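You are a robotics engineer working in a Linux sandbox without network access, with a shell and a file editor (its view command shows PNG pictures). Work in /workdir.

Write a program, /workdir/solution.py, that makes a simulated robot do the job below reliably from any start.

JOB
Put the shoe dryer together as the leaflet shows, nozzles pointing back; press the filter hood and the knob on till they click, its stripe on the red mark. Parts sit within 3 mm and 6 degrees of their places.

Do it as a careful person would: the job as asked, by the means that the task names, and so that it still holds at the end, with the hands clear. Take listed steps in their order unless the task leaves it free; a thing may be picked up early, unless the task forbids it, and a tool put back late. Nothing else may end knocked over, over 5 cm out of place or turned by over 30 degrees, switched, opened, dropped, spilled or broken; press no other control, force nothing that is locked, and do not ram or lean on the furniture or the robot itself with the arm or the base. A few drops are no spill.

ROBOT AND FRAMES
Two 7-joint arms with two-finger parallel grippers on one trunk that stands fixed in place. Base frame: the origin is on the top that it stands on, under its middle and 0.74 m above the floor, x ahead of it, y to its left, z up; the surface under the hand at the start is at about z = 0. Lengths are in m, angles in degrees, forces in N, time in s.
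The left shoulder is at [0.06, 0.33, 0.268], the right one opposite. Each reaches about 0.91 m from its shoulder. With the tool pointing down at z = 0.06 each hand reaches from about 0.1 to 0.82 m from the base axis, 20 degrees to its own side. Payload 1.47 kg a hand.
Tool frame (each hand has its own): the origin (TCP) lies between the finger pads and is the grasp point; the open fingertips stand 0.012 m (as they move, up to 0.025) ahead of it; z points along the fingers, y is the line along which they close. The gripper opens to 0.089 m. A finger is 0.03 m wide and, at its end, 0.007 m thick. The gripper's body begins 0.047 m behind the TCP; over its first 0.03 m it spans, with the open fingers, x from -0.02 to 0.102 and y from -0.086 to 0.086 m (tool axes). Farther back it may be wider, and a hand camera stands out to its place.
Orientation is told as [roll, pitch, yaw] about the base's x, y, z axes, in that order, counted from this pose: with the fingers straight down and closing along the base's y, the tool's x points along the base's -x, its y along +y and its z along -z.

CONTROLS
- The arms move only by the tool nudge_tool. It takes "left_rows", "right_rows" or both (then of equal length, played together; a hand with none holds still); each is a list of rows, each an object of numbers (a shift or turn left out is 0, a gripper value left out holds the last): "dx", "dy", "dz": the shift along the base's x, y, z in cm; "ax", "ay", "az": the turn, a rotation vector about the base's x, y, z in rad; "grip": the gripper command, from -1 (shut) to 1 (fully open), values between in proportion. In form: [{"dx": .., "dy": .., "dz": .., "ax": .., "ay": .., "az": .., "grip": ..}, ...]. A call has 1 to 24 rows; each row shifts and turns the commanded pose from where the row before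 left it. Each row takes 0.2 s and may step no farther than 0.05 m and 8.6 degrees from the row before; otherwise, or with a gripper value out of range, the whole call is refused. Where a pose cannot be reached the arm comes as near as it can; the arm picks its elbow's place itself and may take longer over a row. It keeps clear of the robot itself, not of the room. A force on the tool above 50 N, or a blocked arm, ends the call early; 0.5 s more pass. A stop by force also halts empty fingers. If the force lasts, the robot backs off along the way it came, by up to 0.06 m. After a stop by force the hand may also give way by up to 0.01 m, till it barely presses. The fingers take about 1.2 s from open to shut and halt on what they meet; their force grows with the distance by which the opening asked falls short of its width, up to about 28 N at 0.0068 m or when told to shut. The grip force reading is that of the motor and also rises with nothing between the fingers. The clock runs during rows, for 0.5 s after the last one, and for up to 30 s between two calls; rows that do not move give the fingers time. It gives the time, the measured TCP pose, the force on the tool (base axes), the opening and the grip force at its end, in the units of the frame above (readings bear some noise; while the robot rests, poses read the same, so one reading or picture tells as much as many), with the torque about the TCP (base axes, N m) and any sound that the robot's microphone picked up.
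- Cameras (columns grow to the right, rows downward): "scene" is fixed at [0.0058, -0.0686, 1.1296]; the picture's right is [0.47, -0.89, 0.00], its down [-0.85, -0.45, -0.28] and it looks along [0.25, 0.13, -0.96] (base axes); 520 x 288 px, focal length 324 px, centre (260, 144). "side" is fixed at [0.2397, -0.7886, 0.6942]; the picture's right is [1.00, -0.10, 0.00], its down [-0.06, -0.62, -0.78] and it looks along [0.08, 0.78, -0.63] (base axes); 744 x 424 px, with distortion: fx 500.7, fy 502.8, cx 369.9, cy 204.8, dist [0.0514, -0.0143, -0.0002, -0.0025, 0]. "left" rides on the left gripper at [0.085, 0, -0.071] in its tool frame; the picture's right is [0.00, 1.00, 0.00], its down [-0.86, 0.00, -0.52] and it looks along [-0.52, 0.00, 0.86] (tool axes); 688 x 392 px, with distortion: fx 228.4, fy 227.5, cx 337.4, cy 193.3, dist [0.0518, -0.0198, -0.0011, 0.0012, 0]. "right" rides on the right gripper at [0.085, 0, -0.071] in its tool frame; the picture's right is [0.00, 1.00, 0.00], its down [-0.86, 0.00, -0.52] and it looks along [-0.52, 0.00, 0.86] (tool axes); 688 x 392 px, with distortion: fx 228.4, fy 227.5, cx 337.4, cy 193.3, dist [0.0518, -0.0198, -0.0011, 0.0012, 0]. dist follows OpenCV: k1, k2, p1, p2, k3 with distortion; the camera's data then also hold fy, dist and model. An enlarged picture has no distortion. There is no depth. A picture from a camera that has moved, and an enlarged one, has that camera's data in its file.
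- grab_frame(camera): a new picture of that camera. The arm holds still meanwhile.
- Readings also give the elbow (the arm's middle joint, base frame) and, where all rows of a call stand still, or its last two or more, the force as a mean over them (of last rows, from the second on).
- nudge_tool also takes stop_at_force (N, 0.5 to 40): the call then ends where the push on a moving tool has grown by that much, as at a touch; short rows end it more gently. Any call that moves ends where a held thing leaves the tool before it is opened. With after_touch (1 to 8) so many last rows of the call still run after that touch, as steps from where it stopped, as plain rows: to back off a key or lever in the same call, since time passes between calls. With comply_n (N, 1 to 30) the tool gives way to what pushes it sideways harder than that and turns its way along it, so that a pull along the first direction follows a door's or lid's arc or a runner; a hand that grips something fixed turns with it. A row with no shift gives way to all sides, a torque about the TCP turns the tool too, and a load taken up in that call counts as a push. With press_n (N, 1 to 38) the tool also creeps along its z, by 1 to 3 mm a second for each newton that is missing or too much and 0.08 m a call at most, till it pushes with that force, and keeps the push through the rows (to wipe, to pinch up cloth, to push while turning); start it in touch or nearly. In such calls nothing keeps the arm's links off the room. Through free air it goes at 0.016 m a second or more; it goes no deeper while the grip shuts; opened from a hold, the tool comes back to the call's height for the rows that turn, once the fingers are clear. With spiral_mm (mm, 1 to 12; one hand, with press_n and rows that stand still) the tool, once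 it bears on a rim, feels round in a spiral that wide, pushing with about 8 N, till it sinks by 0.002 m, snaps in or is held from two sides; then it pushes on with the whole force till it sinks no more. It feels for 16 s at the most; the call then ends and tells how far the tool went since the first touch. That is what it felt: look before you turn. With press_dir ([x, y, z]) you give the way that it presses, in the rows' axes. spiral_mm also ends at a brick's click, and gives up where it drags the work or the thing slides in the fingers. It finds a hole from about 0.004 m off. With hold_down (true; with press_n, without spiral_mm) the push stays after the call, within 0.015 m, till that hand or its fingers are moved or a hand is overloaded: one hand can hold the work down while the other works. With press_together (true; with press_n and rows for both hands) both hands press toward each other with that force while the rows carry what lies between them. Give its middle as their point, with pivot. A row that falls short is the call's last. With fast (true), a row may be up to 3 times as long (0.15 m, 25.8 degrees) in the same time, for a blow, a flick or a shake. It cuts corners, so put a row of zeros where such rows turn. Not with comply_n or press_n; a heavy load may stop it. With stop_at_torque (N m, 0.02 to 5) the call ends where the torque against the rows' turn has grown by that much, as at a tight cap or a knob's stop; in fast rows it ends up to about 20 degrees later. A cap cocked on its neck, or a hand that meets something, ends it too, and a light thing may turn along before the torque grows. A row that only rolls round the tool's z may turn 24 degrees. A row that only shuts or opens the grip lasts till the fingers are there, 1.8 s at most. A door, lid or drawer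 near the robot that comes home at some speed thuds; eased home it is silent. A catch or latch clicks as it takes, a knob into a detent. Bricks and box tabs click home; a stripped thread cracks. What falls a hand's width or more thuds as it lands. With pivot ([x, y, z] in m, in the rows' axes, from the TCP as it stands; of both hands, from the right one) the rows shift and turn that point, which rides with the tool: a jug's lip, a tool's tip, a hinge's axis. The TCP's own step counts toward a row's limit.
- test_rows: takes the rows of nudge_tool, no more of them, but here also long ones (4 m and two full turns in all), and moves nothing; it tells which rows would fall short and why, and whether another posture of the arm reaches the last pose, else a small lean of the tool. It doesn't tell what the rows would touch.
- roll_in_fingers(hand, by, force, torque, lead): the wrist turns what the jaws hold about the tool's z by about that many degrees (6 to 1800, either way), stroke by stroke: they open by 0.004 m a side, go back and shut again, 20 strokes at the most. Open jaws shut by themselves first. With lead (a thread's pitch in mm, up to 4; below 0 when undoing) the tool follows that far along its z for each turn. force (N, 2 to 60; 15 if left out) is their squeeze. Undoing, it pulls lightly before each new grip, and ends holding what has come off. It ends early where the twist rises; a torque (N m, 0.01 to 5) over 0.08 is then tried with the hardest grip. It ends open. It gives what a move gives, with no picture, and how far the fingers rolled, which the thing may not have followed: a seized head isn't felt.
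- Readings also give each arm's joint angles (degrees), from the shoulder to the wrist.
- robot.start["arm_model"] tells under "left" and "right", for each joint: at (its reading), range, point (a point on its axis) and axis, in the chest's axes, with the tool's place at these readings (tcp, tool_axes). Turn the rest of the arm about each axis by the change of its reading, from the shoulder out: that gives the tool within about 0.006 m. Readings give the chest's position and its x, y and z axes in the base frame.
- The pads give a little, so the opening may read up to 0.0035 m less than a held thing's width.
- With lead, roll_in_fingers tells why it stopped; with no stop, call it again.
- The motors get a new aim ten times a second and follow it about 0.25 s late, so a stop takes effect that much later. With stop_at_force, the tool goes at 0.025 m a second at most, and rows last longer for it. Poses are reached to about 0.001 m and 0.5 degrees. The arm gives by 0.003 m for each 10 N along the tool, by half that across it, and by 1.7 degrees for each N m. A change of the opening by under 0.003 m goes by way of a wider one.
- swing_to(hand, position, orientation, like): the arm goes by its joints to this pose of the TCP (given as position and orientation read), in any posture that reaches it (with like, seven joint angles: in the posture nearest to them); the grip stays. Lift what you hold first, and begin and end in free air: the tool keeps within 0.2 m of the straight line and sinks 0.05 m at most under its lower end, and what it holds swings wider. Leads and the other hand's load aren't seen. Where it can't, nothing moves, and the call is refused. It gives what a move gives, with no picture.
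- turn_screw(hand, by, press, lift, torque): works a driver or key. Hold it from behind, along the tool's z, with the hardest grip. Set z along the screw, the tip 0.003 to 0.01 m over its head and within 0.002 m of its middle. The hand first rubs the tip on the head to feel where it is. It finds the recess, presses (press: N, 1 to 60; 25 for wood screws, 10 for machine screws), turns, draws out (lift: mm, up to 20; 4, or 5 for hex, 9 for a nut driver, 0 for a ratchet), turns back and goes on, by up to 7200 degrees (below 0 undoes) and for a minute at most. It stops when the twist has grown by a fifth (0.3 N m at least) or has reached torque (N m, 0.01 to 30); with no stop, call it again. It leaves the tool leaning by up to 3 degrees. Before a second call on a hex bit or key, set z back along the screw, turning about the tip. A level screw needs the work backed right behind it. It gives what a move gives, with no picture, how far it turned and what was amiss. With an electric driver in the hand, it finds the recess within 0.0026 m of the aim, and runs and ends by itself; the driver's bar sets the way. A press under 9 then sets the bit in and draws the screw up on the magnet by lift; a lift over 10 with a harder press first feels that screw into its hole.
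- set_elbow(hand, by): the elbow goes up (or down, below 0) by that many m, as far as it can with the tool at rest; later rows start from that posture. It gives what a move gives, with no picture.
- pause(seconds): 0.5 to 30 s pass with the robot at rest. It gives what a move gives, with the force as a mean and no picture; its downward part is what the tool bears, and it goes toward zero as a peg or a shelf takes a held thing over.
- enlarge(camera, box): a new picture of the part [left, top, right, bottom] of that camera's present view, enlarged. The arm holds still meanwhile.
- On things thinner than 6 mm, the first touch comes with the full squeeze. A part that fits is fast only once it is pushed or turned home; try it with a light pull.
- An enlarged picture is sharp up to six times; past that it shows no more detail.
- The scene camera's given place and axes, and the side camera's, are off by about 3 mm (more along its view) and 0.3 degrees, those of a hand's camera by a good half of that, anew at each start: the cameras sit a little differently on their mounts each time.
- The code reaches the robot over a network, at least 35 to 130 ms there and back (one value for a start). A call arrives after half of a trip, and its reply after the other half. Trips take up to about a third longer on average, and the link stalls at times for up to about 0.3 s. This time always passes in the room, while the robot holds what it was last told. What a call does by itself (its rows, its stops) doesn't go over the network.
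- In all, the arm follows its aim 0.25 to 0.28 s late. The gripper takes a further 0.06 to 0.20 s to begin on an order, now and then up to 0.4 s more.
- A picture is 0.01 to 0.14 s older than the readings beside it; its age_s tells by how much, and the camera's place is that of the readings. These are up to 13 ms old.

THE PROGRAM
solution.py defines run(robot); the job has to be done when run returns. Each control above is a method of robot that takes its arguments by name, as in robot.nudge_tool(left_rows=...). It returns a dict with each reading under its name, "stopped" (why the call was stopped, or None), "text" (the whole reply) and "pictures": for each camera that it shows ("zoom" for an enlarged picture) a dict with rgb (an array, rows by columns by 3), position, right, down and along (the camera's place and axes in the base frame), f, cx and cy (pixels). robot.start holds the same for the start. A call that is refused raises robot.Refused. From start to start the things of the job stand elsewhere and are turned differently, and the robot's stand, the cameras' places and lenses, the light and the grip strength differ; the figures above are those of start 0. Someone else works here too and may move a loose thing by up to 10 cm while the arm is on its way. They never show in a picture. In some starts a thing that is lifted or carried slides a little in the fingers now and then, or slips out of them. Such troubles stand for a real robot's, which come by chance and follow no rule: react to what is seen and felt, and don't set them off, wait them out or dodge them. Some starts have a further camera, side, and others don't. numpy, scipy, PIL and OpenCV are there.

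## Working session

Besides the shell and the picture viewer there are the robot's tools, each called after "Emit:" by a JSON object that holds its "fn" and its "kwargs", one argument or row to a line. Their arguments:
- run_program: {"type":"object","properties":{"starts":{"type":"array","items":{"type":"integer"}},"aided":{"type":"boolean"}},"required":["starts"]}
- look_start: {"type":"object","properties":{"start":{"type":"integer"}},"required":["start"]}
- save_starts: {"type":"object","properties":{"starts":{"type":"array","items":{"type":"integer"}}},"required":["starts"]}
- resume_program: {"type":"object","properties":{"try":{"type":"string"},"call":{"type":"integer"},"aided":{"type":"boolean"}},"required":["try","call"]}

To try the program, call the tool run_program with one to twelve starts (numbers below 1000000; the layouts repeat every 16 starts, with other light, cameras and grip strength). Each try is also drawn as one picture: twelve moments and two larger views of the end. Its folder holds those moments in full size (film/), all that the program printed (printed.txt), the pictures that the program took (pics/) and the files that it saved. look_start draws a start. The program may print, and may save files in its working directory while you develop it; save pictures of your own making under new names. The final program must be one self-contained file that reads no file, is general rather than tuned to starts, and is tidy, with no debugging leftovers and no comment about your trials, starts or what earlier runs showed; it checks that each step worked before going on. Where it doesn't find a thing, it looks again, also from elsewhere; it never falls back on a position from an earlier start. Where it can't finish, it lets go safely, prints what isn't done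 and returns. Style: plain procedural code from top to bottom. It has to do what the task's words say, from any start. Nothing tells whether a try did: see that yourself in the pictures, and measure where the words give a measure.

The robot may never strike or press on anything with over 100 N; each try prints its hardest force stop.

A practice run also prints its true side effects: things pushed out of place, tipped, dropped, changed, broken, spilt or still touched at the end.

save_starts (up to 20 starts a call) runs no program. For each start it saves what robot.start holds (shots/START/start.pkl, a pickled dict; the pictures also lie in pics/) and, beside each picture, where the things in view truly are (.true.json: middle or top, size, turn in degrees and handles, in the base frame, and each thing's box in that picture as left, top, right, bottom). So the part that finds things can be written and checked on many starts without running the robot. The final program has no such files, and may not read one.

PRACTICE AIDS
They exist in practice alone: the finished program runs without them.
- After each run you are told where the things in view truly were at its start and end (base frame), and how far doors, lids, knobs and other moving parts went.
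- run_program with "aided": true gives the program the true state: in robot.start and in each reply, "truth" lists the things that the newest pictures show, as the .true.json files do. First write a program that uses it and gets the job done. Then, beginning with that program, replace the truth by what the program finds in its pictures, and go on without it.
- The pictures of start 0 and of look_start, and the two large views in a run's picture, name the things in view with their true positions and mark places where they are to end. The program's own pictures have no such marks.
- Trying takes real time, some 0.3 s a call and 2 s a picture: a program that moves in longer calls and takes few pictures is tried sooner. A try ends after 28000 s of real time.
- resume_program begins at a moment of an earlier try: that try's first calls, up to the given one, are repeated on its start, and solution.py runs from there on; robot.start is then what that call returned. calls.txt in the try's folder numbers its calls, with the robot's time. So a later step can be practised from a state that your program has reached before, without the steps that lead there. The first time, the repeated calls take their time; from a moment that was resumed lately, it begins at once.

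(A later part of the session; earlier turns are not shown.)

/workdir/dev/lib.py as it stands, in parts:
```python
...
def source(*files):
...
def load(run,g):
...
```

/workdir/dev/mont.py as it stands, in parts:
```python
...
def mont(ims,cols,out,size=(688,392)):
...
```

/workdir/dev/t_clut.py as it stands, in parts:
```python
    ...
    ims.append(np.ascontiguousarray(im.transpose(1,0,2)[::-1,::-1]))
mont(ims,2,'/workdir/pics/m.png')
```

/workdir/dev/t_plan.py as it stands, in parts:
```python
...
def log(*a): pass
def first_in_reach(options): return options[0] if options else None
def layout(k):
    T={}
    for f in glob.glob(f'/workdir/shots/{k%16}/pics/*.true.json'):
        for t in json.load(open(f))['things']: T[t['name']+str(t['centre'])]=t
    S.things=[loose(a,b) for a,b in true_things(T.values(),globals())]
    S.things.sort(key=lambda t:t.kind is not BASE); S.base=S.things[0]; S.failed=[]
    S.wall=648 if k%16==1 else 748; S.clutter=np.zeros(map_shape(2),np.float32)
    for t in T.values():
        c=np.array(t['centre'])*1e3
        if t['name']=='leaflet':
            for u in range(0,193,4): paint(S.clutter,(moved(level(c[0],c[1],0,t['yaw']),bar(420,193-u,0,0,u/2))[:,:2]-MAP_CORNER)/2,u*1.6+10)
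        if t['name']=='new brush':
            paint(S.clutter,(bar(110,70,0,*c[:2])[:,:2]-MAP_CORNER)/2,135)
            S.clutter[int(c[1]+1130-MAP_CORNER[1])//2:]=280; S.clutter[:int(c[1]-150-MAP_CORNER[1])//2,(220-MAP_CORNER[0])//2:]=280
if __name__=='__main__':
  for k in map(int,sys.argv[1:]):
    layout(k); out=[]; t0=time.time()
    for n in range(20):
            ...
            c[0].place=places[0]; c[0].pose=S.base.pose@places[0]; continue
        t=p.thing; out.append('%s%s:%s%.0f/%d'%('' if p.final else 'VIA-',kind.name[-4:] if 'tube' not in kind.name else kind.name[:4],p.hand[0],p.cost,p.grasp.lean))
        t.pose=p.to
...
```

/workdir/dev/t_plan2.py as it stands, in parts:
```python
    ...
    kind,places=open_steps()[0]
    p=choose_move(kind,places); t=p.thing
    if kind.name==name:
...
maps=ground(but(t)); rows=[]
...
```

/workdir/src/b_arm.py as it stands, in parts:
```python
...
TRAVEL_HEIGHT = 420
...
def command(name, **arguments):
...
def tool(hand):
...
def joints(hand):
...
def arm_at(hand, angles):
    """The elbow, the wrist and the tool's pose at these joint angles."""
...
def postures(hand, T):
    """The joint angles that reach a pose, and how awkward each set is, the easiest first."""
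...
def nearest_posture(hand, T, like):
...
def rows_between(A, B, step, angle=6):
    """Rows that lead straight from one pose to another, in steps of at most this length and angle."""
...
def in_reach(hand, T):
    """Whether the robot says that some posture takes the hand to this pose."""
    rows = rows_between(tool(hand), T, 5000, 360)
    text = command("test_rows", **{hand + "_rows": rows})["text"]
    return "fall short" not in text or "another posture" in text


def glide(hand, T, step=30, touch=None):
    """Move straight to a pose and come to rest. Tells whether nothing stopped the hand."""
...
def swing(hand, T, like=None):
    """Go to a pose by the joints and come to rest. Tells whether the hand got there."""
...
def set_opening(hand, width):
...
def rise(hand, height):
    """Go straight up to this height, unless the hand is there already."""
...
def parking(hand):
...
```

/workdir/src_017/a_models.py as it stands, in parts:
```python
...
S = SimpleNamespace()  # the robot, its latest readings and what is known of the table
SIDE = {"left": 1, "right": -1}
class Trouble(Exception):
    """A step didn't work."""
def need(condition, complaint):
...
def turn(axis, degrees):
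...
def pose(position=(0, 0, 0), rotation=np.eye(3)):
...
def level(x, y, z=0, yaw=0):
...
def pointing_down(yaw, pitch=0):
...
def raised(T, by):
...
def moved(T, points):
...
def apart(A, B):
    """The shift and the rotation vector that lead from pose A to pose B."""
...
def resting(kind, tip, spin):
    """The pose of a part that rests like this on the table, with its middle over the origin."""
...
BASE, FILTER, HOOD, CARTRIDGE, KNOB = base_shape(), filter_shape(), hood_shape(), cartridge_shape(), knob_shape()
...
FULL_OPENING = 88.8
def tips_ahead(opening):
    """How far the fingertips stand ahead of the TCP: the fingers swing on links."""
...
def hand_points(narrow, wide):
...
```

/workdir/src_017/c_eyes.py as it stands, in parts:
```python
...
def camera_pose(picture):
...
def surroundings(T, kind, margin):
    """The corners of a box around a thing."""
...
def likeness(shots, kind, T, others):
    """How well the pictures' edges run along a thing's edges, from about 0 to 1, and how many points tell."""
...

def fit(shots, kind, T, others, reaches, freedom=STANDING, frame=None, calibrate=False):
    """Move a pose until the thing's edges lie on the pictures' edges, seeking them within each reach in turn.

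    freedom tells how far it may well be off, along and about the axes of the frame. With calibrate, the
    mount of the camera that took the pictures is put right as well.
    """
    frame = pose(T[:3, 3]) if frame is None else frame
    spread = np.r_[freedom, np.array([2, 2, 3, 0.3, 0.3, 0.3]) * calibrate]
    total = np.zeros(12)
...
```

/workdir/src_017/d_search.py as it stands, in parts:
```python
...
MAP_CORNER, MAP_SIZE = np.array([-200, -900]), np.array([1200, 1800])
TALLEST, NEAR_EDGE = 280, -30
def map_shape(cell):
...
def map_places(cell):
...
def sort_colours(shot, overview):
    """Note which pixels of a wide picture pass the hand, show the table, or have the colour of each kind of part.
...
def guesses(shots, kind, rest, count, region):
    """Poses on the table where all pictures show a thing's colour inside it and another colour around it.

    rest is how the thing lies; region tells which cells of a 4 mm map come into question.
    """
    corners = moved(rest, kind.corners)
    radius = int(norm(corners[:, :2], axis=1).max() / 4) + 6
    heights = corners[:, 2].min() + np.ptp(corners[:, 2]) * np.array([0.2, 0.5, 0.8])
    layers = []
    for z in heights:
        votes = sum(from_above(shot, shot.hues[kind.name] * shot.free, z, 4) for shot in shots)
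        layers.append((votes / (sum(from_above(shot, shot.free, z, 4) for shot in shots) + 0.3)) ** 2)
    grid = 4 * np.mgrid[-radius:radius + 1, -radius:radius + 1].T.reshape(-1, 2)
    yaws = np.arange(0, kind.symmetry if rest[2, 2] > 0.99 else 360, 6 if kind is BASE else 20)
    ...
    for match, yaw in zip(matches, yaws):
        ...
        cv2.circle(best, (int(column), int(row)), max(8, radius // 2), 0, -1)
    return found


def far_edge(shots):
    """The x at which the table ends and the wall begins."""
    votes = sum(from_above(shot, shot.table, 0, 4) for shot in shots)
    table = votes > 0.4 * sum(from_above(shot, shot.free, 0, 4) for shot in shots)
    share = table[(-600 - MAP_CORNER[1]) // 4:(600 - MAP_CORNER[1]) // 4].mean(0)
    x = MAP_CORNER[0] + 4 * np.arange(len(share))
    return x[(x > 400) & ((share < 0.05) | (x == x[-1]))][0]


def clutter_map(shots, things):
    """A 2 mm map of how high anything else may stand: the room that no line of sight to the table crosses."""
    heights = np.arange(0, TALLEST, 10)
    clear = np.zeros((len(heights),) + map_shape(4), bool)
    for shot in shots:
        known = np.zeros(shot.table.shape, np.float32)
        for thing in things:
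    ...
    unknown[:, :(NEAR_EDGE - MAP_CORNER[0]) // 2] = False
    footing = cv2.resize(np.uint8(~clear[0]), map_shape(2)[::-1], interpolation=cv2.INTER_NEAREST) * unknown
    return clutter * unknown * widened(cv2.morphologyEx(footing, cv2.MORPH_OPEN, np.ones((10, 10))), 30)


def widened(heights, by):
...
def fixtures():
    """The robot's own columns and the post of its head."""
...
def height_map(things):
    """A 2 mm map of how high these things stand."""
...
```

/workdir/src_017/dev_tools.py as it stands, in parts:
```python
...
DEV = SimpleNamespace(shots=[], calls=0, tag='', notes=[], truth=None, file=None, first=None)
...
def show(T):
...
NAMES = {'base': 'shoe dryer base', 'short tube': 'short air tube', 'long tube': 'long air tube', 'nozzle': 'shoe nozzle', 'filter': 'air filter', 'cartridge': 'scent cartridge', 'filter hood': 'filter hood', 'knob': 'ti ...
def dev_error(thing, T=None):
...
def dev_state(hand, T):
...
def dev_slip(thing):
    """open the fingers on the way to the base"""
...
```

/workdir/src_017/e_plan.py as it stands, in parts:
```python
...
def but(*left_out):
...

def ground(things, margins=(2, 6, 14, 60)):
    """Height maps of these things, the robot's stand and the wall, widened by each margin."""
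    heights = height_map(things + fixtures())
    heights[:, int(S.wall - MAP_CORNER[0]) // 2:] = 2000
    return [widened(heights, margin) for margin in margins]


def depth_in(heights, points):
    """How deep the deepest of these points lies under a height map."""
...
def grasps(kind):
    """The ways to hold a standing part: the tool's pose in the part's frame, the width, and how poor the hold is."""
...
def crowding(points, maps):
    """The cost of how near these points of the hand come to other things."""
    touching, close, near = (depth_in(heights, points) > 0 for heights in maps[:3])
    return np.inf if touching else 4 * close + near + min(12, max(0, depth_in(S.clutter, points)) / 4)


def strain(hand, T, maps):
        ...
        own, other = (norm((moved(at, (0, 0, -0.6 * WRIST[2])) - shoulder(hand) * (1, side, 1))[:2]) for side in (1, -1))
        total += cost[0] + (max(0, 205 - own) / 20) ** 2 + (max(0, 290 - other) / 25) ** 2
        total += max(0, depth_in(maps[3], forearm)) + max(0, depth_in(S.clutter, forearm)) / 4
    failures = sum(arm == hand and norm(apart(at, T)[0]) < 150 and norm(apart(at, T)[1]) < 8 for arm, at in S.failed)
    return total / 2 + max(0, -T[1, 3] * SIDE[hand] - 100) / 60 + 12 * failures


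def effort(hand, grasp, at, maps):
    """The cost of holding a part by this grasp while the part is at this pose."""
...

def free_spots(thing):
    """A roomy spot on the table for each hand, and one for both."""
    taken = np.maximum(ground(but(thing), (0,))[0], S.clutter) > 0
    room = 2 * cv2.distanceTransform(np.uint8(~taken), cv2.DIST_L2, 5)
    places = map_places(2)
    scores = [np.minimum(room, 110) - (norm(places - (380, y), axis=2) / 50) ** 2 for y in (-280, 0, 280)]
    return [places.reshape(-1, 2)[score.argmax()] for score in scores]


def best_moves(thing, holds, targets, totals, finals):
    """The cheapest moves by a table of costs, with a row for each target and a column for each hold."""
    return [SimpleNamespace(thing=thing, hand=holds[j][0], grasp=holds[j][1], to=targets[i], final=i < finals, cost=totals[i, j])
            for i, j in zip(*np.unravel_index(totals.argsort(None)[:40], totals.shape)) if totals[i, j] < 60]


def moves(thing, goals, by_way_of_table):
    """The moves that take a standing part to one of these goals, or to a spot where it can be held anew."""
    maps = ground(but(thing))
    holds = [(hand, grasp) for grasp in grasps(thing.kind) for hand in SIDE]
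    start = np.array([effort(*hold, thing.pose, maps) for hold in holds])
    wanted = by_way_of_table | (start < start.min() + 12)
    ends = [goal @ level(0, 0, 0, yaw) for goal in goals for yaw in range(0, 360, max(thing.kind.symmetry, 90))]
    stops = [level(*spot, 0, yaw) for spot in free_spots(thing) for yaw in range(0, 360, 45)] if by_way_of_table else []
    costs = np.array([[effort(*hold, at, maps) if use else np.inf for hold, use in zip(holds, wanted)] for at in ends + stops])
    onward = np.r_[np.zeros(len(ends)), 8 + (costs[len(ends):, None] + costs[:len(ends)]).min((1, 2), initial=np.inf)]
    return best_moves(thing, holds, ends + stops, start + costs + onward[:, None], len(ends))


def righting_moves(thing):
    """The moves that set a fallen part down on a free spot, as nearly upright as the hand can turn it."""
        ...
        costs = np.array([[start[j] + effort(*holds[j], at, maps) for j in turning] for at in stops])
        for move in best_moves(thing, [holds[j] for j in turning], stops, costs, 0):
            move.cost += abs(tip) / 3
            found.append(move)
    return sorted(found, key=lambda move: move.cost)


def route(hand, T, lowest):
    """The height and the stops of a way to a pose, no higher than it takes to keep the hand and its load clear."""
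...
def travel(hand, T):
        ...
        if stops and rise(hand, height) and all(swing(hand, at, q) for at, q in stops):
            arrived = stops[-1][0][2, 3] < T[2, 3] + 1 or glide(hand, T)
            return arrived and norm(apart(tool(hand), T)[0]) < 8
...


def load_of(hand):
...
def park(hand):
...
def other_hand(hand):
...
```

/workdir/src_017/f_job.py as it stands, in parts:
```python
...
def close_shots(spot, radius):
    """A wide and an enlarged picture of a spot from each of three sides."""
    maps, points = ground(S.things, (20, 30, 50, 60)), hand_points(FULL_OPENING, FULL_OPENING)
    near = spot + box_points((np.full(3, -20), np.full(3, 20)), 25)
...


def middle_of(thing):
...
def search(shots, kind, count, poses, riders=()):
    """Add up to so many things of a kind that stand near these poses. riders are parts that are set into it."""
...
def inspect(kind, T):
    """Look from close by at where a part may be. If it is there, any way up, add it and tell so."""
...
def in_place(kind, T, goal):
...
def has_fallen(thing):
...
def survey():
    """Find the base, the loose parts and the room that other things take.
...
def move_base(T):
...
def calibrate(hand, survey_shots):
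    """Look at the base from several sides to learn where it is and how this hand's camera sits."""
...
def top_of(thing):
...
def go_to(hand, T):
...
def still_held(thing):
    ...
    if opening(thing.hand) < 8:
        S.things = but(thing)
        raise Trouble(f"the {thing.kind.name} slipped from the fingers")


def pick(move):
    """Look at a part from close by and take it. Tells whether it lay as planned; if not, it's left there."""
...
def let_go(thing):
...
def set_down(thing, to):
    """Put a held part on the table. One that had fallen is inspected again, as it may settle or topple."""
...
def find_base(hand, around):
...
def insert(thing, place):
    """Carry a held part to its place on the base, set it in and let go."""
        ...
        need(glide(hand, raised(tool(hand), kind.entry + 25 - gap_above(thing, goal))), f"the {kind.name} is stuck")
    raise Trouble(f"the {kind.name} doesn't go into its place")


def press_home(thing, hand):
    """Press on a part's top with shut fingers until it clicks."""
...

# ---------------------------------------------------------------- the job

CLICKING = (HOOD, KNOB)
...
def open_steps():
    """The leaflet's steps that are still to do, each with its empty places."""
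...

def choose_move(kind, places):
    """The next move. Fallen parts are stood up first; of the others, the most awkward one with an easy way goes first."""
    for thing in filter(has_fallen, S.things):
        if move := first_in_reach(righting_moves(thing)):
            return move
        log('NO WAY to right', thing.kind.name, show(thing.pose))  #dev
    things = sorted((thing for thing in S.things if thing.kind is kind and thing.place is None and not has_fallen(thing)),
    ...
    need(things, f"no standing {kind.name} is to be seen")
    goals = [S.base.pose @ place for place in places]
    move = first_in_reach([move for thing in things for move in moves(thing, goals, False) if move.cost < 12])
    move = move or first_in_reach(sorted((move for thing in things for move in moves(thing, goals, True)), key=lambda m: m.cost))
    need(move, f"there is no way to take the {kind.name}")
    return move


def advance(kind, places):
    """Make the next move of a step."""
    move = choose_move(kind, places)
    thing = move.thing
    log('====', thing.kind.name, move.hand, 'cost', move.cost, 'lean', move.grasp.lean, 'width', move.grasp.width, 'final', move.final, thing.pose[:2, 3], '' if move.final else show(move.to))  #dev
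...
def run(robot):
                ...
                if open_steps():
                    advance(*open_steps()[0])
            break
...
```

```bash
cd /workdir; python - <<'E'
p='src/e_plan.py'; s=open(p).read()
s=s.replace('''def ground(things, margins=(2, 6, 14, 60)):
    """Height maps of these things, the robot's stand and the wall, widened by each margin."""
    heights = height_map(things + fixtures())
    heights[:, int(S.wall - MAP_CORNER[0]) // 2:] = 2000
    return [widened(heights, margin) for margin in margins]
''','''def ground(things, margins=(2, 6, 14)):
    """Height maps of these things, the wall and the robot's stand, widened by each margin, and one for the forearm."""
    heights, stand = height_map(things), height_map(fixtures())
    heights[:, int(S.wall - MAP_CORNER[0]) // 2:] = 2000
    return [widened(np.maximum(heights, stand), margin) for margin in margins] + [np.maximum(widened(heights, 60), S.clutter)]
''')
s=s.replace('''    return np.inf if touching else 4 * close + near + min(12, max(0, depth_in(S.clutter, points)) / 4)''',
'''    return np.inf if touching else 4 * close + near + np.clip(depth_in(S.clutter, points), 0, 40)''')
s=s.replace('''        total += max(0, depth_in(maps[3], forearm)) + max(0, depth_in(S.clutter, forearm)) / 4
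''','''        total += max(0, depth_in(maps[-1], forearm))
''')
s=s.replace("(max(0, 205 - own) / 20) ** 2 + (max(0, 290 - other) / 25) ** 2","(max(0, 215 - own) / 18) ** 2 + (max(0, 290 - other) / 25) ** 2")
open(p,'w').write(s)
p='src/f_job.py'; s=open(p).read()
s=s.replace("ground(S.things, (20, 30, 50, 60))","ground(S.things, (20, 30, 50))")
open(p,'w').write(s)
E
cd dev; export OMP_NUM_THREADS=1 OPENBLAS_NUM_THREADS=1; (python t_plan.py 0 1 2 3 4 5 6 7 > /tmp/p1.txt 2>&1 & python t_plan.py 8 9 10 11 12 13 14 15 > /tmp/p2.txt 2>&1; wait); cat /tmp/p1.txt /tmp/p2.txt; python t_plan2.py 11 filter 1
```

```text
0 lter:l6/-30 hood:l5/0 idge:r2/10 knob:r3/-10 long:r0/0 long:l0/0 shor:r1/0 shor:l0/0 zzle:r1/0 zzle:r3/10 zzle:l2/0 zzle:l3/-10 13
1 lter:l2/0 hood:l11/-30 idge:l0/0 knob:r8/30 long:l0/0 long:r0/0 shor:r0/0 shor:l10/20 zzle:l2/10 zzle:l9/20 zzle:l0/0 zzle:r5/-20 14
2 lter:l8/-30 hood:r15/-20 idge:l0/0 knob:r0/0 long:l0/0 long:r0/0 shor:l6/-30 shor:r0/0 zzle:r3/-20 zzle:l0/0 zzle:r0/0 zzle:l4/-10 14
3 lter:l0/0 hood:l9/-20 idge:r0/0 knob:r3/-20 long:r0/0 long:l0/0 shor:r2/0 shor:l1/0 zzle:l2/0 zzle:r0/0 zzle:r0/0 zzle:l4/-10 13
4 lter:l0/0 hood:l8/10 idge:r0/0 knob:r0/0 long:r3/-20 long:l0/0 shor:r1/0 shor:l1/0 zzle:l2/10 zzle:r1/0 zzle:l0/0 zzle:r4/-20 14
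5 lter:l1/0 hood:l10/20 idge:r1/0 knob:r11/-20 long:r7/-30 long:r0/0 shor:r0/0 shor:l0/0 zzle:r2/10 zzle:r1/0 zzle:l0/0 zzle:r17/-45 15
6 lter:l0/0 hood:l11/30 idge:r1/0 knob:r2/-10 long:r0/0 long:l0/0 shor:r2/-10 shor:l0/0 zzle:r0/0 zzle:l0/0 zzle:r0/0 zzle:l3/-10 15
7 lter:l2/0 hood:l7/-10 idge:r0/0 knob:r2/-10 long:l0/0 long:r0/0 shor:l5/-20 shor:r0/0 zzle:l9/-30 zzle:r0/0 zzle:r0/0 zzle:l3/-10 12
8 lter:l3/20 hood:l8/-10 idge:l0/0 knob:r0/0 long:r9/0 long:l0/0 shor:l1/0 shor:r3/-10 zzle:l2/0 zzle:l1/0 zzle:r0/0 zzle:l3/-10 15
9 lter:l1/0 hood:l7/0 idge:r0/0 knob:r3/-10 long:l0/0 long:r0/0 shor:l0/0 shor:r1/0 zzle:l5/-20 zzle:l1/0 zzle:l0/0 zzle:r3/-10 15
10 lter:r0/0 hood:l5/0 idge:l1/0 knob:r0/0 long:l0/0 long:r1/0 shor:l5/-30 shor:r1/0 zzle:l8/20 zzle:r3/-20 zzle:l1/0 zzle:r5/-10 12
11 lter:r36/-10 hood:l5/0 idge:r3/20 knob:l5/-10 long:l0/0 long:r0/0 shor:l0/0 shor:l3/10 zzle:l5/20 zzle:l1/0 zzle:l0/0 zzle:r5/10 16
12 lter:l0/0 hood:l8/-10 idge:l2/-10 knob:r1/-10 long:l1/0 long:r1/0 shor:r2/-10 shor:l0/0 zzle:l10/-20 zzle:l0/0 zzle:l1/0 zzle:r5/-10 13
13 lter:l1/0 hood:l5/0 idge:r0/0 knob:r8/-30 long:r6/-30 long:l1/0 shor:l0/0 shor:r0/0 zzle:l2/0 zzle:r1/0 zzle:r1/0 zzle:l3/-10 13
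14 lter:l0/0 hood:l10/-30 idge:r0/0 knob:r13/45 long:r0/0 long:l0/0 shor:r1/0 shor:l0/0 zzle:l0/0 zzle:r0/0 zzle:r0/0 zzle:l3/-10 17
15 lter:l2/-10 hood:l5/0 idge:r0/0 knob:r0/0 long:l0/0 long:r0/0 shor:r0/0 shor:l0/0 zzle:l9/20 zzle:l4/0 zzle:l2/-10 zzle:r4/-10 13
base [226.  60.   0.   0.   0. 134.] thing [209. 353.   0.   0.   0. -60.]
[('nozzle', array([142., 478.])), ('nozzle', array([321., 317.]))]
right 40 10 crowd 5.0 strain 30.1 own 678 [70, 53, 9, 72, 0, 48, -45] goal 0.7
right 40 -10 crowd 5.0 strain 30.1 own 678 [70, 53, 9, 72, 0, 48, 135] goal 0.7
right 70 0 crowd 0.0 strain 35.4 own 699 [77, 61, 1, 55, -1, 63, 48] goal 0.8
right 40 0 crowd 1.0 strain 35.4 own 699 [77, 61, 1, 55, -1, 64, -42] goal 0.1
right 40 0 crowd 1.0 strain 35.4 own 699 [77, 61, 1, 55, -1, 64, 138] goal 0.1
left 70 0 crowd 0.0 strain inf own 150 None goal 1.2
left 70 -30 crowd inf strain 0.0 own 225 [-20, -11, 3, 167, 8, 54, 6] goal 3.3
left 70 -45 crowd inf strain 0.0 own 257 [-6, 5, -14, 154, 9, 66, 3] goal inf
left 40 -45 crowd inf strain 0.1 own 219 [28, -3, -2, 164, -27, 62, -12] goal 9.0
left 70 30 crowd inf strain 0.3 own 225 [26, -16, -48, 167, -7, 54, -162] goal 3.3
left 40 45 crowd inf strain 0.5 own 219 [-21, -5, 48, 164, -23, 60, 165] goal 4.4
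left 70 45 crowd inf strain 0.9 own 257 [-94, 16, 71, 154, -7, 66, -162] goal 5.4
```

```bash
cd /workdir/dev; cat > t_clut2.py <<'E'
from lib import *
src=source()
exec(src.replace("np.uint8(~clear[0])","np.uint8(~clear[:LAYERS].all(0))"))
ims=[]
for run in sys.argv[1:]:
    d=load(run,globals())
    shots=[s for s in d['shots'] if s.tag=='survey'][:12]
    S.things=[s for s in d['shots'] if s.tag=='calibrate'][0].things
    for s in shots: sort_colours(s,True)
    seen={}
    for _,_,t in d['notes'][:60]:
        for x in (t['things'] if isinstance(t,dict) else t): seen.setdefault((x['name'],round(x['centre'][0],2),round(x['centre'][1],2)),x)
    for LAYERS in (1,13):
        c=clutter_map(shots,S.things)
        im=cv2.applyColorMap(np.uint8(c/280*255),cv2.COLORMAP_JET)[...,::-1].copy(); im[c==0]=255
        for x in seen.values():
            cx=(np.array(x['centre'][:2])*1000-MAP_CORNER)/2; s=np.array(x['size'])*1000
            box=cv2.boxPoints(((cx[0],cx[1]),(s[0]/2,s[1]/2),x['yaw']))
            cv2.polylines(im,[box.round().astype(np.int32)],True,(0,160,0) if x['name'] in NAMES.values() else (0,0,0),1)
        ims.append(np.ascontiguousarray(im.transpose(1,0,2)[::-1,::-1][100:]))
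    del d,shots
mont(ims,2,'/workdir/pics/m.png')
E
python t_clut2.py 015_start10 017_start12 014_start1 015_start7
```

```text
(no output)
```

View /workdir/pics/m.png

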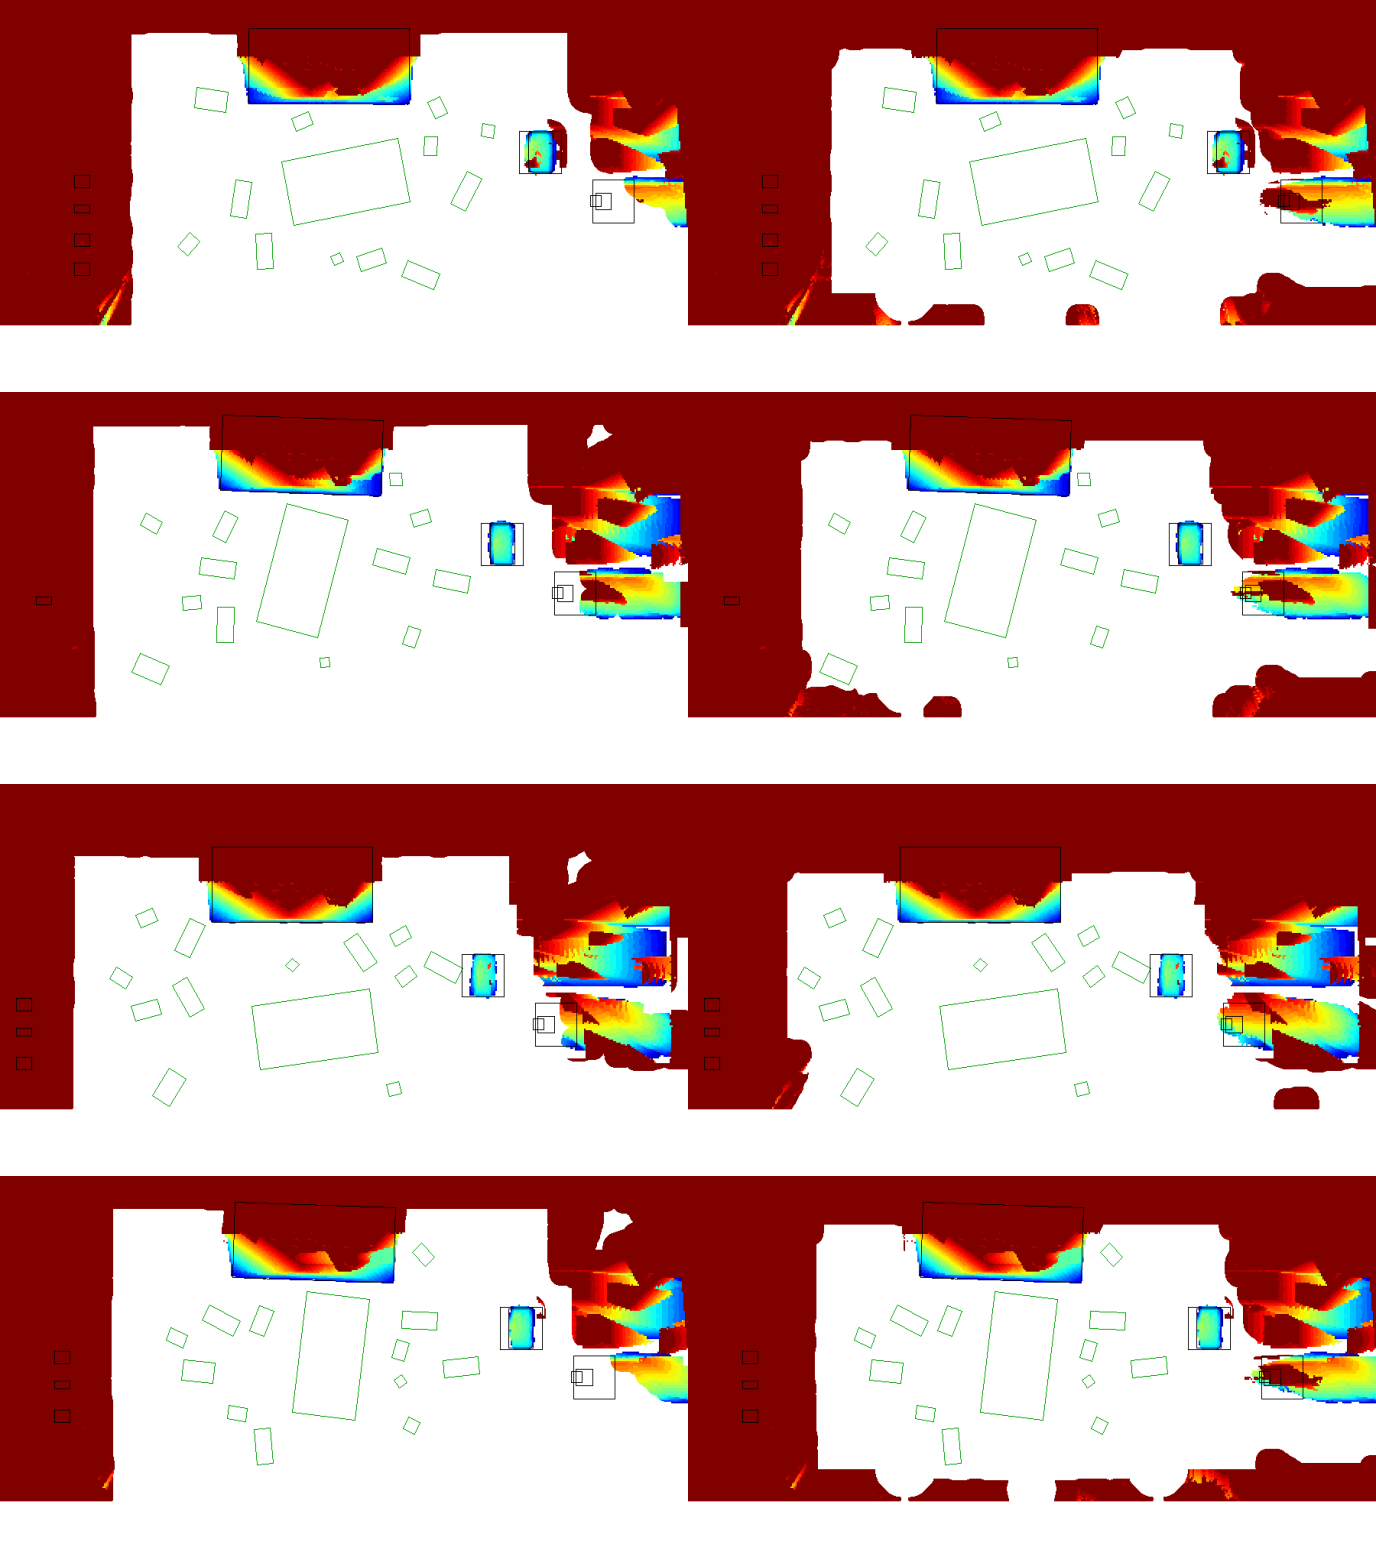

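```bash
cd /workdir; python - <<'E'
def sub(p,pairs):
    s=open(p).read()
    for a,b in pairs:
        assert s.count(a)==1,(p,a,s.count(a))
        s=s.replace(a,b)
    open(p,'w').write(s)

sub('src/d_search.py',[('''    footing = cv2.resize(np.uint8(~clear[0]), map_shape(2)[::-1], interpolation=cv2.INTER_NEAREST) * unknown
''','''    footing = ~clear[0] | ~clear[8] & (map_places(4)[..., 0] > 150)  # things stand on the table or hang low over it
    footing = cv2.resize(np.uint8(footing), map_shape(2)[::-1], interpolation=cv2.INTER_NEAREST) * unknown
''')])

sub('src/b_arm.py',[('''    """Whether the robot says that some posture takes the hand to this pose."""
    rows = rows_between(tool(hand), T, 5000, 360)
    text = command("test_rows", **{hand + "_rows": rows})["text"]
    return "fall short" not in text or "another posture" in text
''','''    """Whether the robot says that the arm, in the posture planned for it, can go down to this pose from above."""
    above = nearest_posture(hand, raised(T, 120), postures(hand, T)[0][0])
    way = [tool(hand)] + [arm_at(hand, q)[2] for q in np.linspace(joints(hand), above, 9)[1:]]
    way += [raised(T, by) for by in (90, 60, 30, 0)]
    rows = [rows_between(A, B, 5000, 360)[0] for A, B in zip(way, way[1:])]
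    short = re.search(r"fall short: row (?:\\d+, )*(\\d+)", command("test_rows", **{hand + "_rows": rows})["text"])
    return not short or int(short[1]) <= len(rows) - 4
''')])

sub('src/e_plan.py',[('''def free_spots(thing):
    """A roomy spot on the table for each hand, and one for both."""
    taken = np.maximum(ground(but(thing), (0,))[0], S.clutter) > 0
    room = 2 * cv2.distanceTransform(np.uint8(~taken), cv2.DIST_L2, 5)
    places = map_places(2)
    scores = [np.minimum(room, 110) - (norm(places - (380, y), axis=2) / 50) ** 2 for y in (-280, 0, 280)]
''','''def free_spots(thing, shunned=None):
    """A roomy spot on the table for each hand, and one for both, well away from a shunned thing."""
    places, taken = map_places(2), np.maximum(ground(but(thing), (0,))[0], widened(S.clutter, 20)) > 0
    if shunned:
        taken |= norm(places - middle_of(shunned)[:2], axis=2) < 150
    room = 2 * cv2.distanceTransform(np.uint8(~taken), cv2.DIST_L2, 5)
    scores = [np.minimum(room, 130) - (norm(places - (380, y), axis=2) / 50) ** 2 for y in (-280, 0, 280)]
'''),
('''def moves(thing, goals, by_way_of_table):
    """The moves that take a standing part to one of these goals, or to a spot where it can be held anew."""
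    maps = ground(but(thing))
    holds = [(hand, grasp) for grasp in grasps(thing.kind) for hand in SIDE]
    start = np.array([effort(*hold, thing.pose, maps) for hold in holds])
    wanted = by_way_of_table | (start < start.min() + 12)
    ends = [goal @ level(0, 0, 0, yaw) for goal in goals for yaw in range(0, 360, max(thing.kind.symmetry, 90))]
    stops = [level(*spot, 0, yaw) for spot in free_spots(thing) for yaw in range(0, 360, 45)] if by_way_of_table else []
    costs = np.array([[effort(*hold, at, maps) if use else np.inf for hold, use in zip(holds, wanted)] for at in ends + stops])
    onward = np.r_[np.zeros(len(ends)), 8 + (costs[len(ends):, None] + costs[:len(ends)]).min((1, 2), initial=np.inf)]
    return best_moves(thing, holds, ends + stops, start + costs + onward[:, None], len(ends))
''','''def moves(thing, spots=()):
    """The moves that take a standing part to its place, or else to one of these spots, where it can be held anew."""
    maps, kind = ground(but(thing)), thing.kind
    holds = [(hand, grasp) for grasp in grasps(kind) for hand in SIDE]
    goals = [S.base.pose @ place @ level(0, 0, 0, yaw) for place in next(places for other, places in open_steps() if other is kind)
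             for yaw in range(0, 360, max(kind.symmetry, 90))]
    start, *ends = np.array([[effort(*hold, at, maps) for hold in holds] for at in [thing.pose] + goals])
    if not spots:
        return best_moves(thing, holds, goals, start + ends, True)
    stops = [level(*spot, 0, yaw) for spot in spots for yaw in range(0, 360, 45)]
    costs = np.array([[effort(*hold, at, maps) for hold in holds] for at in stops])
    return best_moves(thing, holds, stops, start + costs + (costs + np.min(ends, 0)).min(1, keepdims=True) + 8, False)
'''),
('''def best_moves(thing, holds, targets, totals, finals):''','''def best_moves(thing, holds, targets, totals, final):'''),
('final=i < finals,','final=final,'),
("stops, costs, 0):","stops, costs, False):"),
('''    return sorted(found, key=lambda move: move.cost)


def route''','''    return found


def clearing_moves(thing, ways):
    """The moves that set aside a standing part which hems this one in. ways gives the moves that take this one."""
    found, everything = [], S.things
    for other in but(thing, S.base):
        if other.place is None and not has_fallen(other) and norm(middle_of(other) - middle_of(thing)) < 200:
            S.things = but(other)
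            then = min((move.cost for move in ways(thing)), default=np.inf)
            S.things = everything
            for move in moves(other, free_spots(other, thing)) if then < 45 else ():
                move.cost += then
                found.append(move)
    return found


def route'''),
("stops[-1][0][2, 3] < T[2, 3] + 1 or glide(hand, T)","stops[-1][0][2, 3] < T[2, 3] + 1 or glide(hand, T, touch=8)"),
])

sub('src/f_job.py',[('''def first_in_reach(options):
    for move in options[:30]:
        park(other_hand(move.hand))
        ends = [at @ move.grasp.pose for at in (move.thing.pose, move.to)]
        if all(in_reach(move.hand, raised(T, by)) for T in ends for by in (0, 100)):
            return move
        log('  out of reach', move.hand, move.cost, move.grasp.lean)  #dev
    return None
''','''def first_in_reach(options):
    """The first of these moves that the robot says it can make."""
    verdicts = {}
    for move in options:
        ends = {(move.hand, id(move.grasp), id(at)): at @ move.grasp.pose for at in (move.thing.pose, move.to)}
        for key, T in ends.items():
            if key not in verdicts and all(verdicts.get(other, True) for other in ends):
                park(other_hand(move.hand))
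                verdicts[key] = in_reach(move.hand, T)
                if not verdicts[key]: log('  out of reach', move.hand, move.cost, move.grasp.lean, T[:3, 3])  #dev
        if all(verdicts.get(key) for key in ends):
            return move
    return None


def cheapest(options, limit=np.inf):
    return first_in_reach(sorted((move for move in options if move.cost < limit), key=lambda move: move.cost))
'''),
('''def choose_move(kind, places):''','''def choose_move(kind):'''),
('''        if move := first_in_reach(righting_moves(thing)):
            return move
''','''        options = righting_moves(thing)
        if move := cheapest(options, 35) or cheapest(options + clearing_moves(thing, righting_moves)):
            return move
'''),
('''    goals = [S.base.pose @ place for place in places]
    move = first_in_reach([move for thing in things for move in moves(thing, goals, False) if move.cost < 12])
    move = move or first_in_reach(sorted((move for thing in things for move in moves(thing, goals, True)), key=lambda m: m.cost))
    need(move, f"there is no way to take the {kind.name}")
    return move
''','''    options = [move for thing in things for move in moves(thing)]
    if move := first_in_reach([move for move in options if move.cost < 14]):
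        return move
    for thing in things:
        options += moves(thing, free_spots(thing)) + clearing_moves(thing, moves)
    move = cheapest(options)
    need(move, f"there is no way to take the {kind.name}")
    return move
'''),
('''def advance(kind, places):
    """Make the next move of a step."""
    move = choose_move(kind, places)
''','''def advance(kind):
    """Make the next move of the step that sets in this kind of part."""
    move = choose_move(kind)
'''),
("advance(*open_steps()[0])","advance(open_steps()[0][0])"),
('''        S.things = but(thing)
        raise Trouble(f"the {kind.name} is not where it was seen")''','''        S.failed.append((hand, planned))
        raise Trouble(f"the {kind.name} is not where it was seen")'''),
('''    raise Trouble(f"the {kind.name} doesn't go into its place")''','''    S.failed.append((hand, goal @ inv(thing.held)))
    raise Trouble(f"the {kind.name} doesn't go into its place")'''),
])
E
sed -i 's/choose_move(kind,places)/choose_move(kind)/' dev/t_plan.py dev/t_plan2.py
cd dev; export OMP_NUM_THREADS=1 OPENBLAS_NUM_THREADS=1; (python t_plan.py 0 1 2 3 4 5 6 7 > /tmp/p1.txt 2>&1 & python t_plan.py 8 9 10 11 12 13 14 15 > /tmp/p2.txt 2>&1; wait); cat /tmp/p1.txt /tmp/p2.txt
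```

```text
0 lter:l6/-30 hood:l5/0 idge:r2/10 knob:r3/-10 long:r0/0 long:l0/0 shor:r1/0 shor:l0/0 zzle:r1/0 zzle:r3/10 zzle:l2/0 zzle:l3/-10 15
1 lter:l2/0 hood:l11/-30 idge:l0/0 knob:r8/30 long:l0/0 long:r0/0 shor:r0/0 shor:l10/20 zzle:l2/10 zzle:l9/20 zzle:l0/0 zzle:r5/-20 15
2 lter:l8/-30 hood:r15/-20 idge:l0/0 knob:r0/0 long:l0/0 long:r0/0 shor:l6/-30 shor:r0/0 zzle:r3/-20 zzle:l0/0 zzle:r0/0 zzle:l4/-10 19
3 lter:l0/0 hood:l9/-20 idge:r0/0 knob:r3/-20 long:r0/0 long:l0/0 shor:r2/0 shor:l1/0 zzle:l2/0 zzle:r0/0 zzle:r0/0 zzle:l4/-10 15
4 lter:l0/0 hood:l8/10 idge:r0/0 knob:r0/0 long:r3/-20 long:l0/0 shor:r1/0 shor:l1/0 zzle:l2/10 zzle:r1/0 zzle:l0/0 zzle:r4/-20 15
5 lter:l1/0 hood:l10/20 idge:r1/0 knob:r11/-20 long:r7/-30 long:r0/0 shor:r0/0 shor:l0/0 zzle:r2/10 zzle:r1/0 zzle:l0/0 zzle:r17/-45 15
6 lter:l0/0 hood:l11/30 idge:r1/0 knob:r2/-10 long:r0/0 long:l0/0 shor:r2/-10 shor:l0/0 zzle:r0/0 zzle:l0/0 zzle:r0/0 zzle:l3/-10 15
7 lter:l2/0 hood:l7/-10 idge:r0/0 knob:r2/-10 long:l0/0 long:r0/0 shor:l5/-20 shor:r0/0 zzle:l9/-30 zzle:r0/0 zzle:r0/0 zzle:l3/-10 14
8 lter:l3/20 hood:l8/-10 idge:l0/0 knob:r0/0 long:r9/0 long:l0/0 shor:l1/0 shor:r3/-10 zzle:l2/0 zzle:l1/0 zzle:r0/0 zzle:l3/-10 15
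9 lter:l1/0 hood:l7/0 idge:r0/0 knob:r3/-10 long:l0/0 long:r0/0 shor:l0/0 shor:r1/0 zzle:l5/-20 zzle:l1/0 zzle:l0/0 zzle:r3/-10 15
10 lter:r0/0 hood:l5/0 idge:l1/0 knob:r0/0 long:l0/0 long:r1/0 shor:l5/-30 shor:r1/0 zzle:l8/20 zzle:r3/-20 zzle:l1/0 zzle:r5/-10 14
11 VIA-lter:l14/0 lter:l6/-20 hood:l5/0 idge:r3/20 knob:l5/-10 long:l0/0 long:r0/0 shor:l0/0 shor:l3/10 zzle:l5/20 zzle:l1/0 zzle:r0/0 zzle:l3/-10 20
12 lter:l0/0 hood:l8/-10 idge:l2/-10 knob:r1/-10 long:l1/0 long:r1/0 shor:r2/-10 shor:l0/0 zzle:l10/-20 zzle:l0/0 zzle:l1/0 zzle:r5/-10 14
13 lter:l1/0 hood:l5/0 idge:r0/0 knob:r8/-30 long:r6/-30 long:l1/0 shor:l0/0 shor:r0/0 zzle:l2/0 zzle:r1/0 zzle:r1/0 zzle:l3/-10 14
14 lter:l0/0 hood:l10/-30 idge:r0/0 knob:r13/45 long:r0/0 long:l0/0 shor:r1/0 shor:l0/0 zzle:l0/0 zzle:r0/0 zzle:r0/0 zzle:l3/-10 14
15 lter:l2/-10 hood:l5/0 idge:r0/0 knob:r0/0 long:l0/0 long:r0/0 shor:r0/0 shor:l0/0 zzle:l9/20 zzle:l4/0 zzle:l2/-10 zzle:r4/-10 14
```

```bash
cd /workdir; cat > /tmp/sub.py <<'E'
def sub(p,pairs):
    s=open('/workdir/src/'+p).read()
    for a,b in pairs:
        assert s.count(a)==1,(p,a,s.count(a))
        s=s.replace(a,b)
    open('/workdir/src/'+p,'w').write(s)
def between(p,a,b,new):
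    s=open('/workdir/src/'+p).read()
    i=s.index(a); j=s.index(b,i) if b else len(s)
    open('/workdir/src/'+p,'w').write(s[:i]+new+s[j:])
E
cp /tmp/sub.py dev/sub.py; cd dev; python - <<'E'
from sub import *
between('f_job.py','def press_home(','# ---------------------------------------------------------------- the job','''def hover_over(thing, leans):
    """Bring the shut fingertips of the handier arm over a part's top. Gives that hand and its pose at the touch."""
    maps, top = ground(but(thing)), np.r_[middle_of(thing)[:2], top_of(thing)]
    poke = SimpleNamespace(pose=level(0, 0, -tips_ahead(0)), points=hand_points(0, 0), cost=0)
    options = [(hand, pose(top, pointing_down(yaw, lean))) for hand in SIDE for yaw in range(0, 360, 30) for lean in leans]
    costs = np.array([[effort(hand, poke, at, maps) for hand, at in options]])[0]
    for index in costs.argsort()[:(costs < 40).sum()]:
        hand, T = options[index][0], options[index][1] @ poke.pose
        park(other_hand(hand))
        if in_reach(hand, T):
            set_opening(hand, 0)
            go_to(hand, raised(T, 30))
            return hand, T
    raise Trouble(f"there is no way to the top of the {thing.kind.name}")


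def press_home(thing):
    """Press on a part's top until it clicks. Gives the hand that did so."""
    DEV.tag = 'press ' + thing.kind.name  #dev
    hand, T = hover_over(thing, (0,))
    S.clicked = False
    for force in (20, 36):
        if not S.clicked and glide(hand, raised(T, 10), touch=6):
            glide(hand, raised(T, -16), 1.5, touch=force)
            log('  top press', force, S.clicked, *dev_state(hand, T))  #dev
    rise(hand, T[2, 3] + 40)
    thing.clicked = S.clicked
    set_opening(hand, FULL_OPENING)
    return hand


def drag_free(thing):
    """Draw a fallen part that the fingers can't get around toward open ground, and inspect it there."""
    DEV.tag = 'drag ' + thing.kind.name  #dev
    hand, T = hover_over(thing, (0, -20, 20, -40, 40))
    maps, room, body = ground(but(thing)), room_around(thing), moved(thing.pose, thing.kind.corners)

    def tightness(shift):
        at_hand = max(crowding(moved(T, hand_points(0, 0)) + share * shift, maps) for share in (0.3, 0.6, 1))
        return at_hand + sum(depth_in(-room, (body + share * shift) * (1, 1, 0)) for share in (0.2, 0.5, 1))

    shift = min(turn("z", np.arange(0, 360, 15)) @ (60, 0, 0), key=tightness)
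    log('  drag', hand, shift, show(T))  #dev
    if not glide(hand, raised(T, -25), 2, touch=3):
        rows = rows_between(T, pose(shift) @ T, 4)
        command("nudge_tool", **{hand + "_rows": rows}, press_n=4, press_dir=[0, 0, -1])
    rise(hand, T[2, 3] + 40)
    S.things = but(thing)
    need(inspect(thing.kind, pose(shift) @ thing.pose), f"the {thing.kind.name} didn't follow the fingers")


def check(thing, shots):
    """Make sure by eye that a part sits in its place."""
    DEV.tag = 'check ' + thing.kind.name  #dev
    seen = fit(shots, thing.kind, thing.pose, but(thing), (5, 2.5, 1.5, 1), (3, 3, 1.5, 1.5, 1.5, 6))
    score = likeness(shots, thing.kind, seen, but(thing))[0]
    log('check', show(inv(thing.pose) @ seen), score, thing.kind.name, likeness(shots, thing.kind, seen, but(thing))[1], dev_error(thing))  #dev
    if not thing.clicked and (score < 0.2 or not in_place(thing.kind, seen, thing.pose)):
        thing.place = None
        raise Trouble(f"the {thing.kind.name} doesn't sit in its place")


''')
between('f_job.py','def choose_move(kind):',None,'''def choose_move(kind):
    """The next move for a kind of part. The most awkward part that has an easy way to its place goes first."""
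    things = sorted((thing for thing in S.things if thing.kind is kind and thing.place is None), key=awkwardness, reverse=True)
    need(things, f"no loose {kind.name} is to be seen")
    options = [move for thing in things for move in moves(thing)]
    if move := first_in_reach([move for move in options if move.cost < 14]):
        return move
    for thing in things:
        options += moves(thing, free_spots(thing)) + clearing_moves(thing, moves)
    move = cheapest(options)
    need(move, f"there is no way to take the {kind.name}")
    return move


def carry_out(move):
    thing = move.thing
    log('====', thing.kind.name, move.hand, 'cost', move.cost, 'lean', move.grasp.lean, 'width', move.grasp.width, 'final', move.final, thing.pose[:2, 3], '' if move.final else show(move.to))  #dev
    if not pick(move):
        return
    if not move.final:
        return set_down(thing, move.to)
    dev_slip(thing)  #dev
    insert(thing, inv(S.base.pose) @ move.to)
    hand = press_home(thing) if thing.kind in CLICKING and not thing.clicked else move.hand
    check(thing, find_base(hand, surroundings(thing.pose, thing.kind, 25))[1:])


def stand_up(thing):
    """Bring a fallen part a step nearer to standing on the table."""
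    options = righting_moves(thing)
    if move := cheapest(options, 35) or cheapest(options + clearing_moves(thing, righting_moves), 70):
        carry_out(move)
    else:
        log('NO WAY to right', thing.kind.name, show(thing.pose))  #dev
        drag_free(thing)


def clear_hands():
    """Put what the hands hold on a free spot, and take them out of the way."""
    for hand in SIDE:
        if thing := load_of(hand):
            still_held(thing)
            park(other_hand(hand))
            grasp = SimpleNamespace(pose=inv(thing.held), points=thing.grasp.points, cost=0)
            maps = ground(but(thing))
            spots = [level(*spot, 0, yaw) @ resting(thing.kind, *rest) for spot in free_spots(thing)
                     for yaw in range(0, 360, 30) for rest in thing.kind.rests]
            set_down(thing, min(spots, key=lambda at: effort(hand, grasp, at, maps) + 30 * (at[2, 2] < 0.99)))
    for hand in SIDE:
        rise(hand, 300)
        park(hand)


def let_down():
    """Where the hands find no way to a free spot, let what they hold straight down until it bears."""
    for thing in filter(None, map(load_of, SIDE)):
        glide(thing.hand, raised(tool(thing.hand), -tool(thing.hand)[2, 3]), touch=5)
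        let_go(thing)
    clear_hands()


def assemble():
    """Take a fresh look at the table, do the steps that are left, and look the whole dryer over."""
    clear_hands()
    shots = survey()
    while S.uncalibrated:
        calibrate(S.uncalibrated.pop(0), shots)
    for _ in range(30):
        if fallen := next(filter(has_fallen, S.things), None):
            stand_up(fallen)
        elif open_steps():
            carry_out(choose_move(open_steps()[0][0]))
    need(not open_steps(), "the parts don't get to their places")
    DEV.tag = 'last look'  #dev
    shots = close_shots(moved(S.base.pose, (0, 20, 130)), 190)[1]
    move_base(fit(shots, BASE, S.base.pose, but(S.base), (5, 2.5, 1.5, 1)))
    for thing in but(S.base):
        if likeness(shots, thing.kind, thing.pose, but(thing))[1] > 150:
            check(thing, shots)


def works(action):
    try:
        action()
    except (Trouble, S.robot.Refused) as trouble:
        print("Trouble:", trouble)
        log('TROUBLE', trouble)  #dev
        return False
    return True


def run(robot):
    S.robot, S.readings = robot, robot.start
    S.mount = {hand: inv(tool(hand)) @ camera_pose(robot.start["pictures"][hand]) for hand in SIDE}
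    DEV.mount = dict(S.mount)  #dev
    S.things, S.failed, S.tint, S.clicked, S.uncalibrated = [], [], {}, False, list(SIDE)
    S.wall, S.clutter = 560, np.full(map_shape(2), TALLEST, np.float32)
    for hand in SIDE:
        rise(hand, TRAVEL_HEIGHT)
    for hand in list(SIDE) + ["left"]:
        if norm(apart(tool(hand), parking(hand))[0]) > 10:
            swing(hand, parking(hand))
    setbacks = []  # how many parts sat in their places at each setback
    while not works(assemble):
        setbacks.append(sum(thing.place is not None for thing in S.things))
        if setbacks.count(setbacks[-1]) > 6:
            break
    if not any(works(clear_hands) for _ in range(3)):
        works(let_down)
    for kind, places in open_steps():
        print(f"Not done: {len(places)} x {kind.name}")
''')
sub('f_job.py',[("costs = np.array([[effort(hand, poke, at, maps) for hand, at in options]])[0]","costs = np.array([effort(hand, poke, at, maps) for hand, at in options])")])
between('e_plan.py','def free_spots(','def best_moves(','''def room_around(thing):
    """A 2 mm map of the distance to the nearest thing other than this one."""
    taken = np.maximum(ground(but(thing), (0,))[0], widened(S.clutter, 20)) > 0
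    return 2 * cv2.distanceTransform(np.uint8(~taken), cv2.DIST_L2, 5)


def free_spots(thing, shunned=None):
    """A roomy spot on the table for each hand, and one for both, well away from a shunned thing."""
    places, room = map_places(2), room_around(thing)
    if shunned:
        room = np.minimum(room, norm(places - middle_of(shunned)[:2], axis=2) - 150)
    scores = [np.minimum(room, 130) - (norm(places - (380, y), axis=2) / 50) ** 2 for y in (-280, 0, 280)]
    return [places.reshape(-1, 2)[score.argmax()] for score in scores]


''')
E
cd ..; ./b.sh; cd dev; sed -i "s/kind.name\[-4:\] if 'tube' not in kind.name else kind.name\[:4\]/t.kind.name[-4:] if 'tube' not in t.kind.name else t.kind.name[:4]/" t_plan.py; python t_plan.py 11
```

```text
ok 0.5
11 VIA-zzle:l14/0 lter:l6/-20 hood:l5/0 idge:r3/20 knob:l5/-10 long:l0/0 long:r0/0 shor:l0/0 shor:l3/10 zzle:l5/20 zzle:l1/0 zzle:r0/0 zzle:l3/-10 24
```

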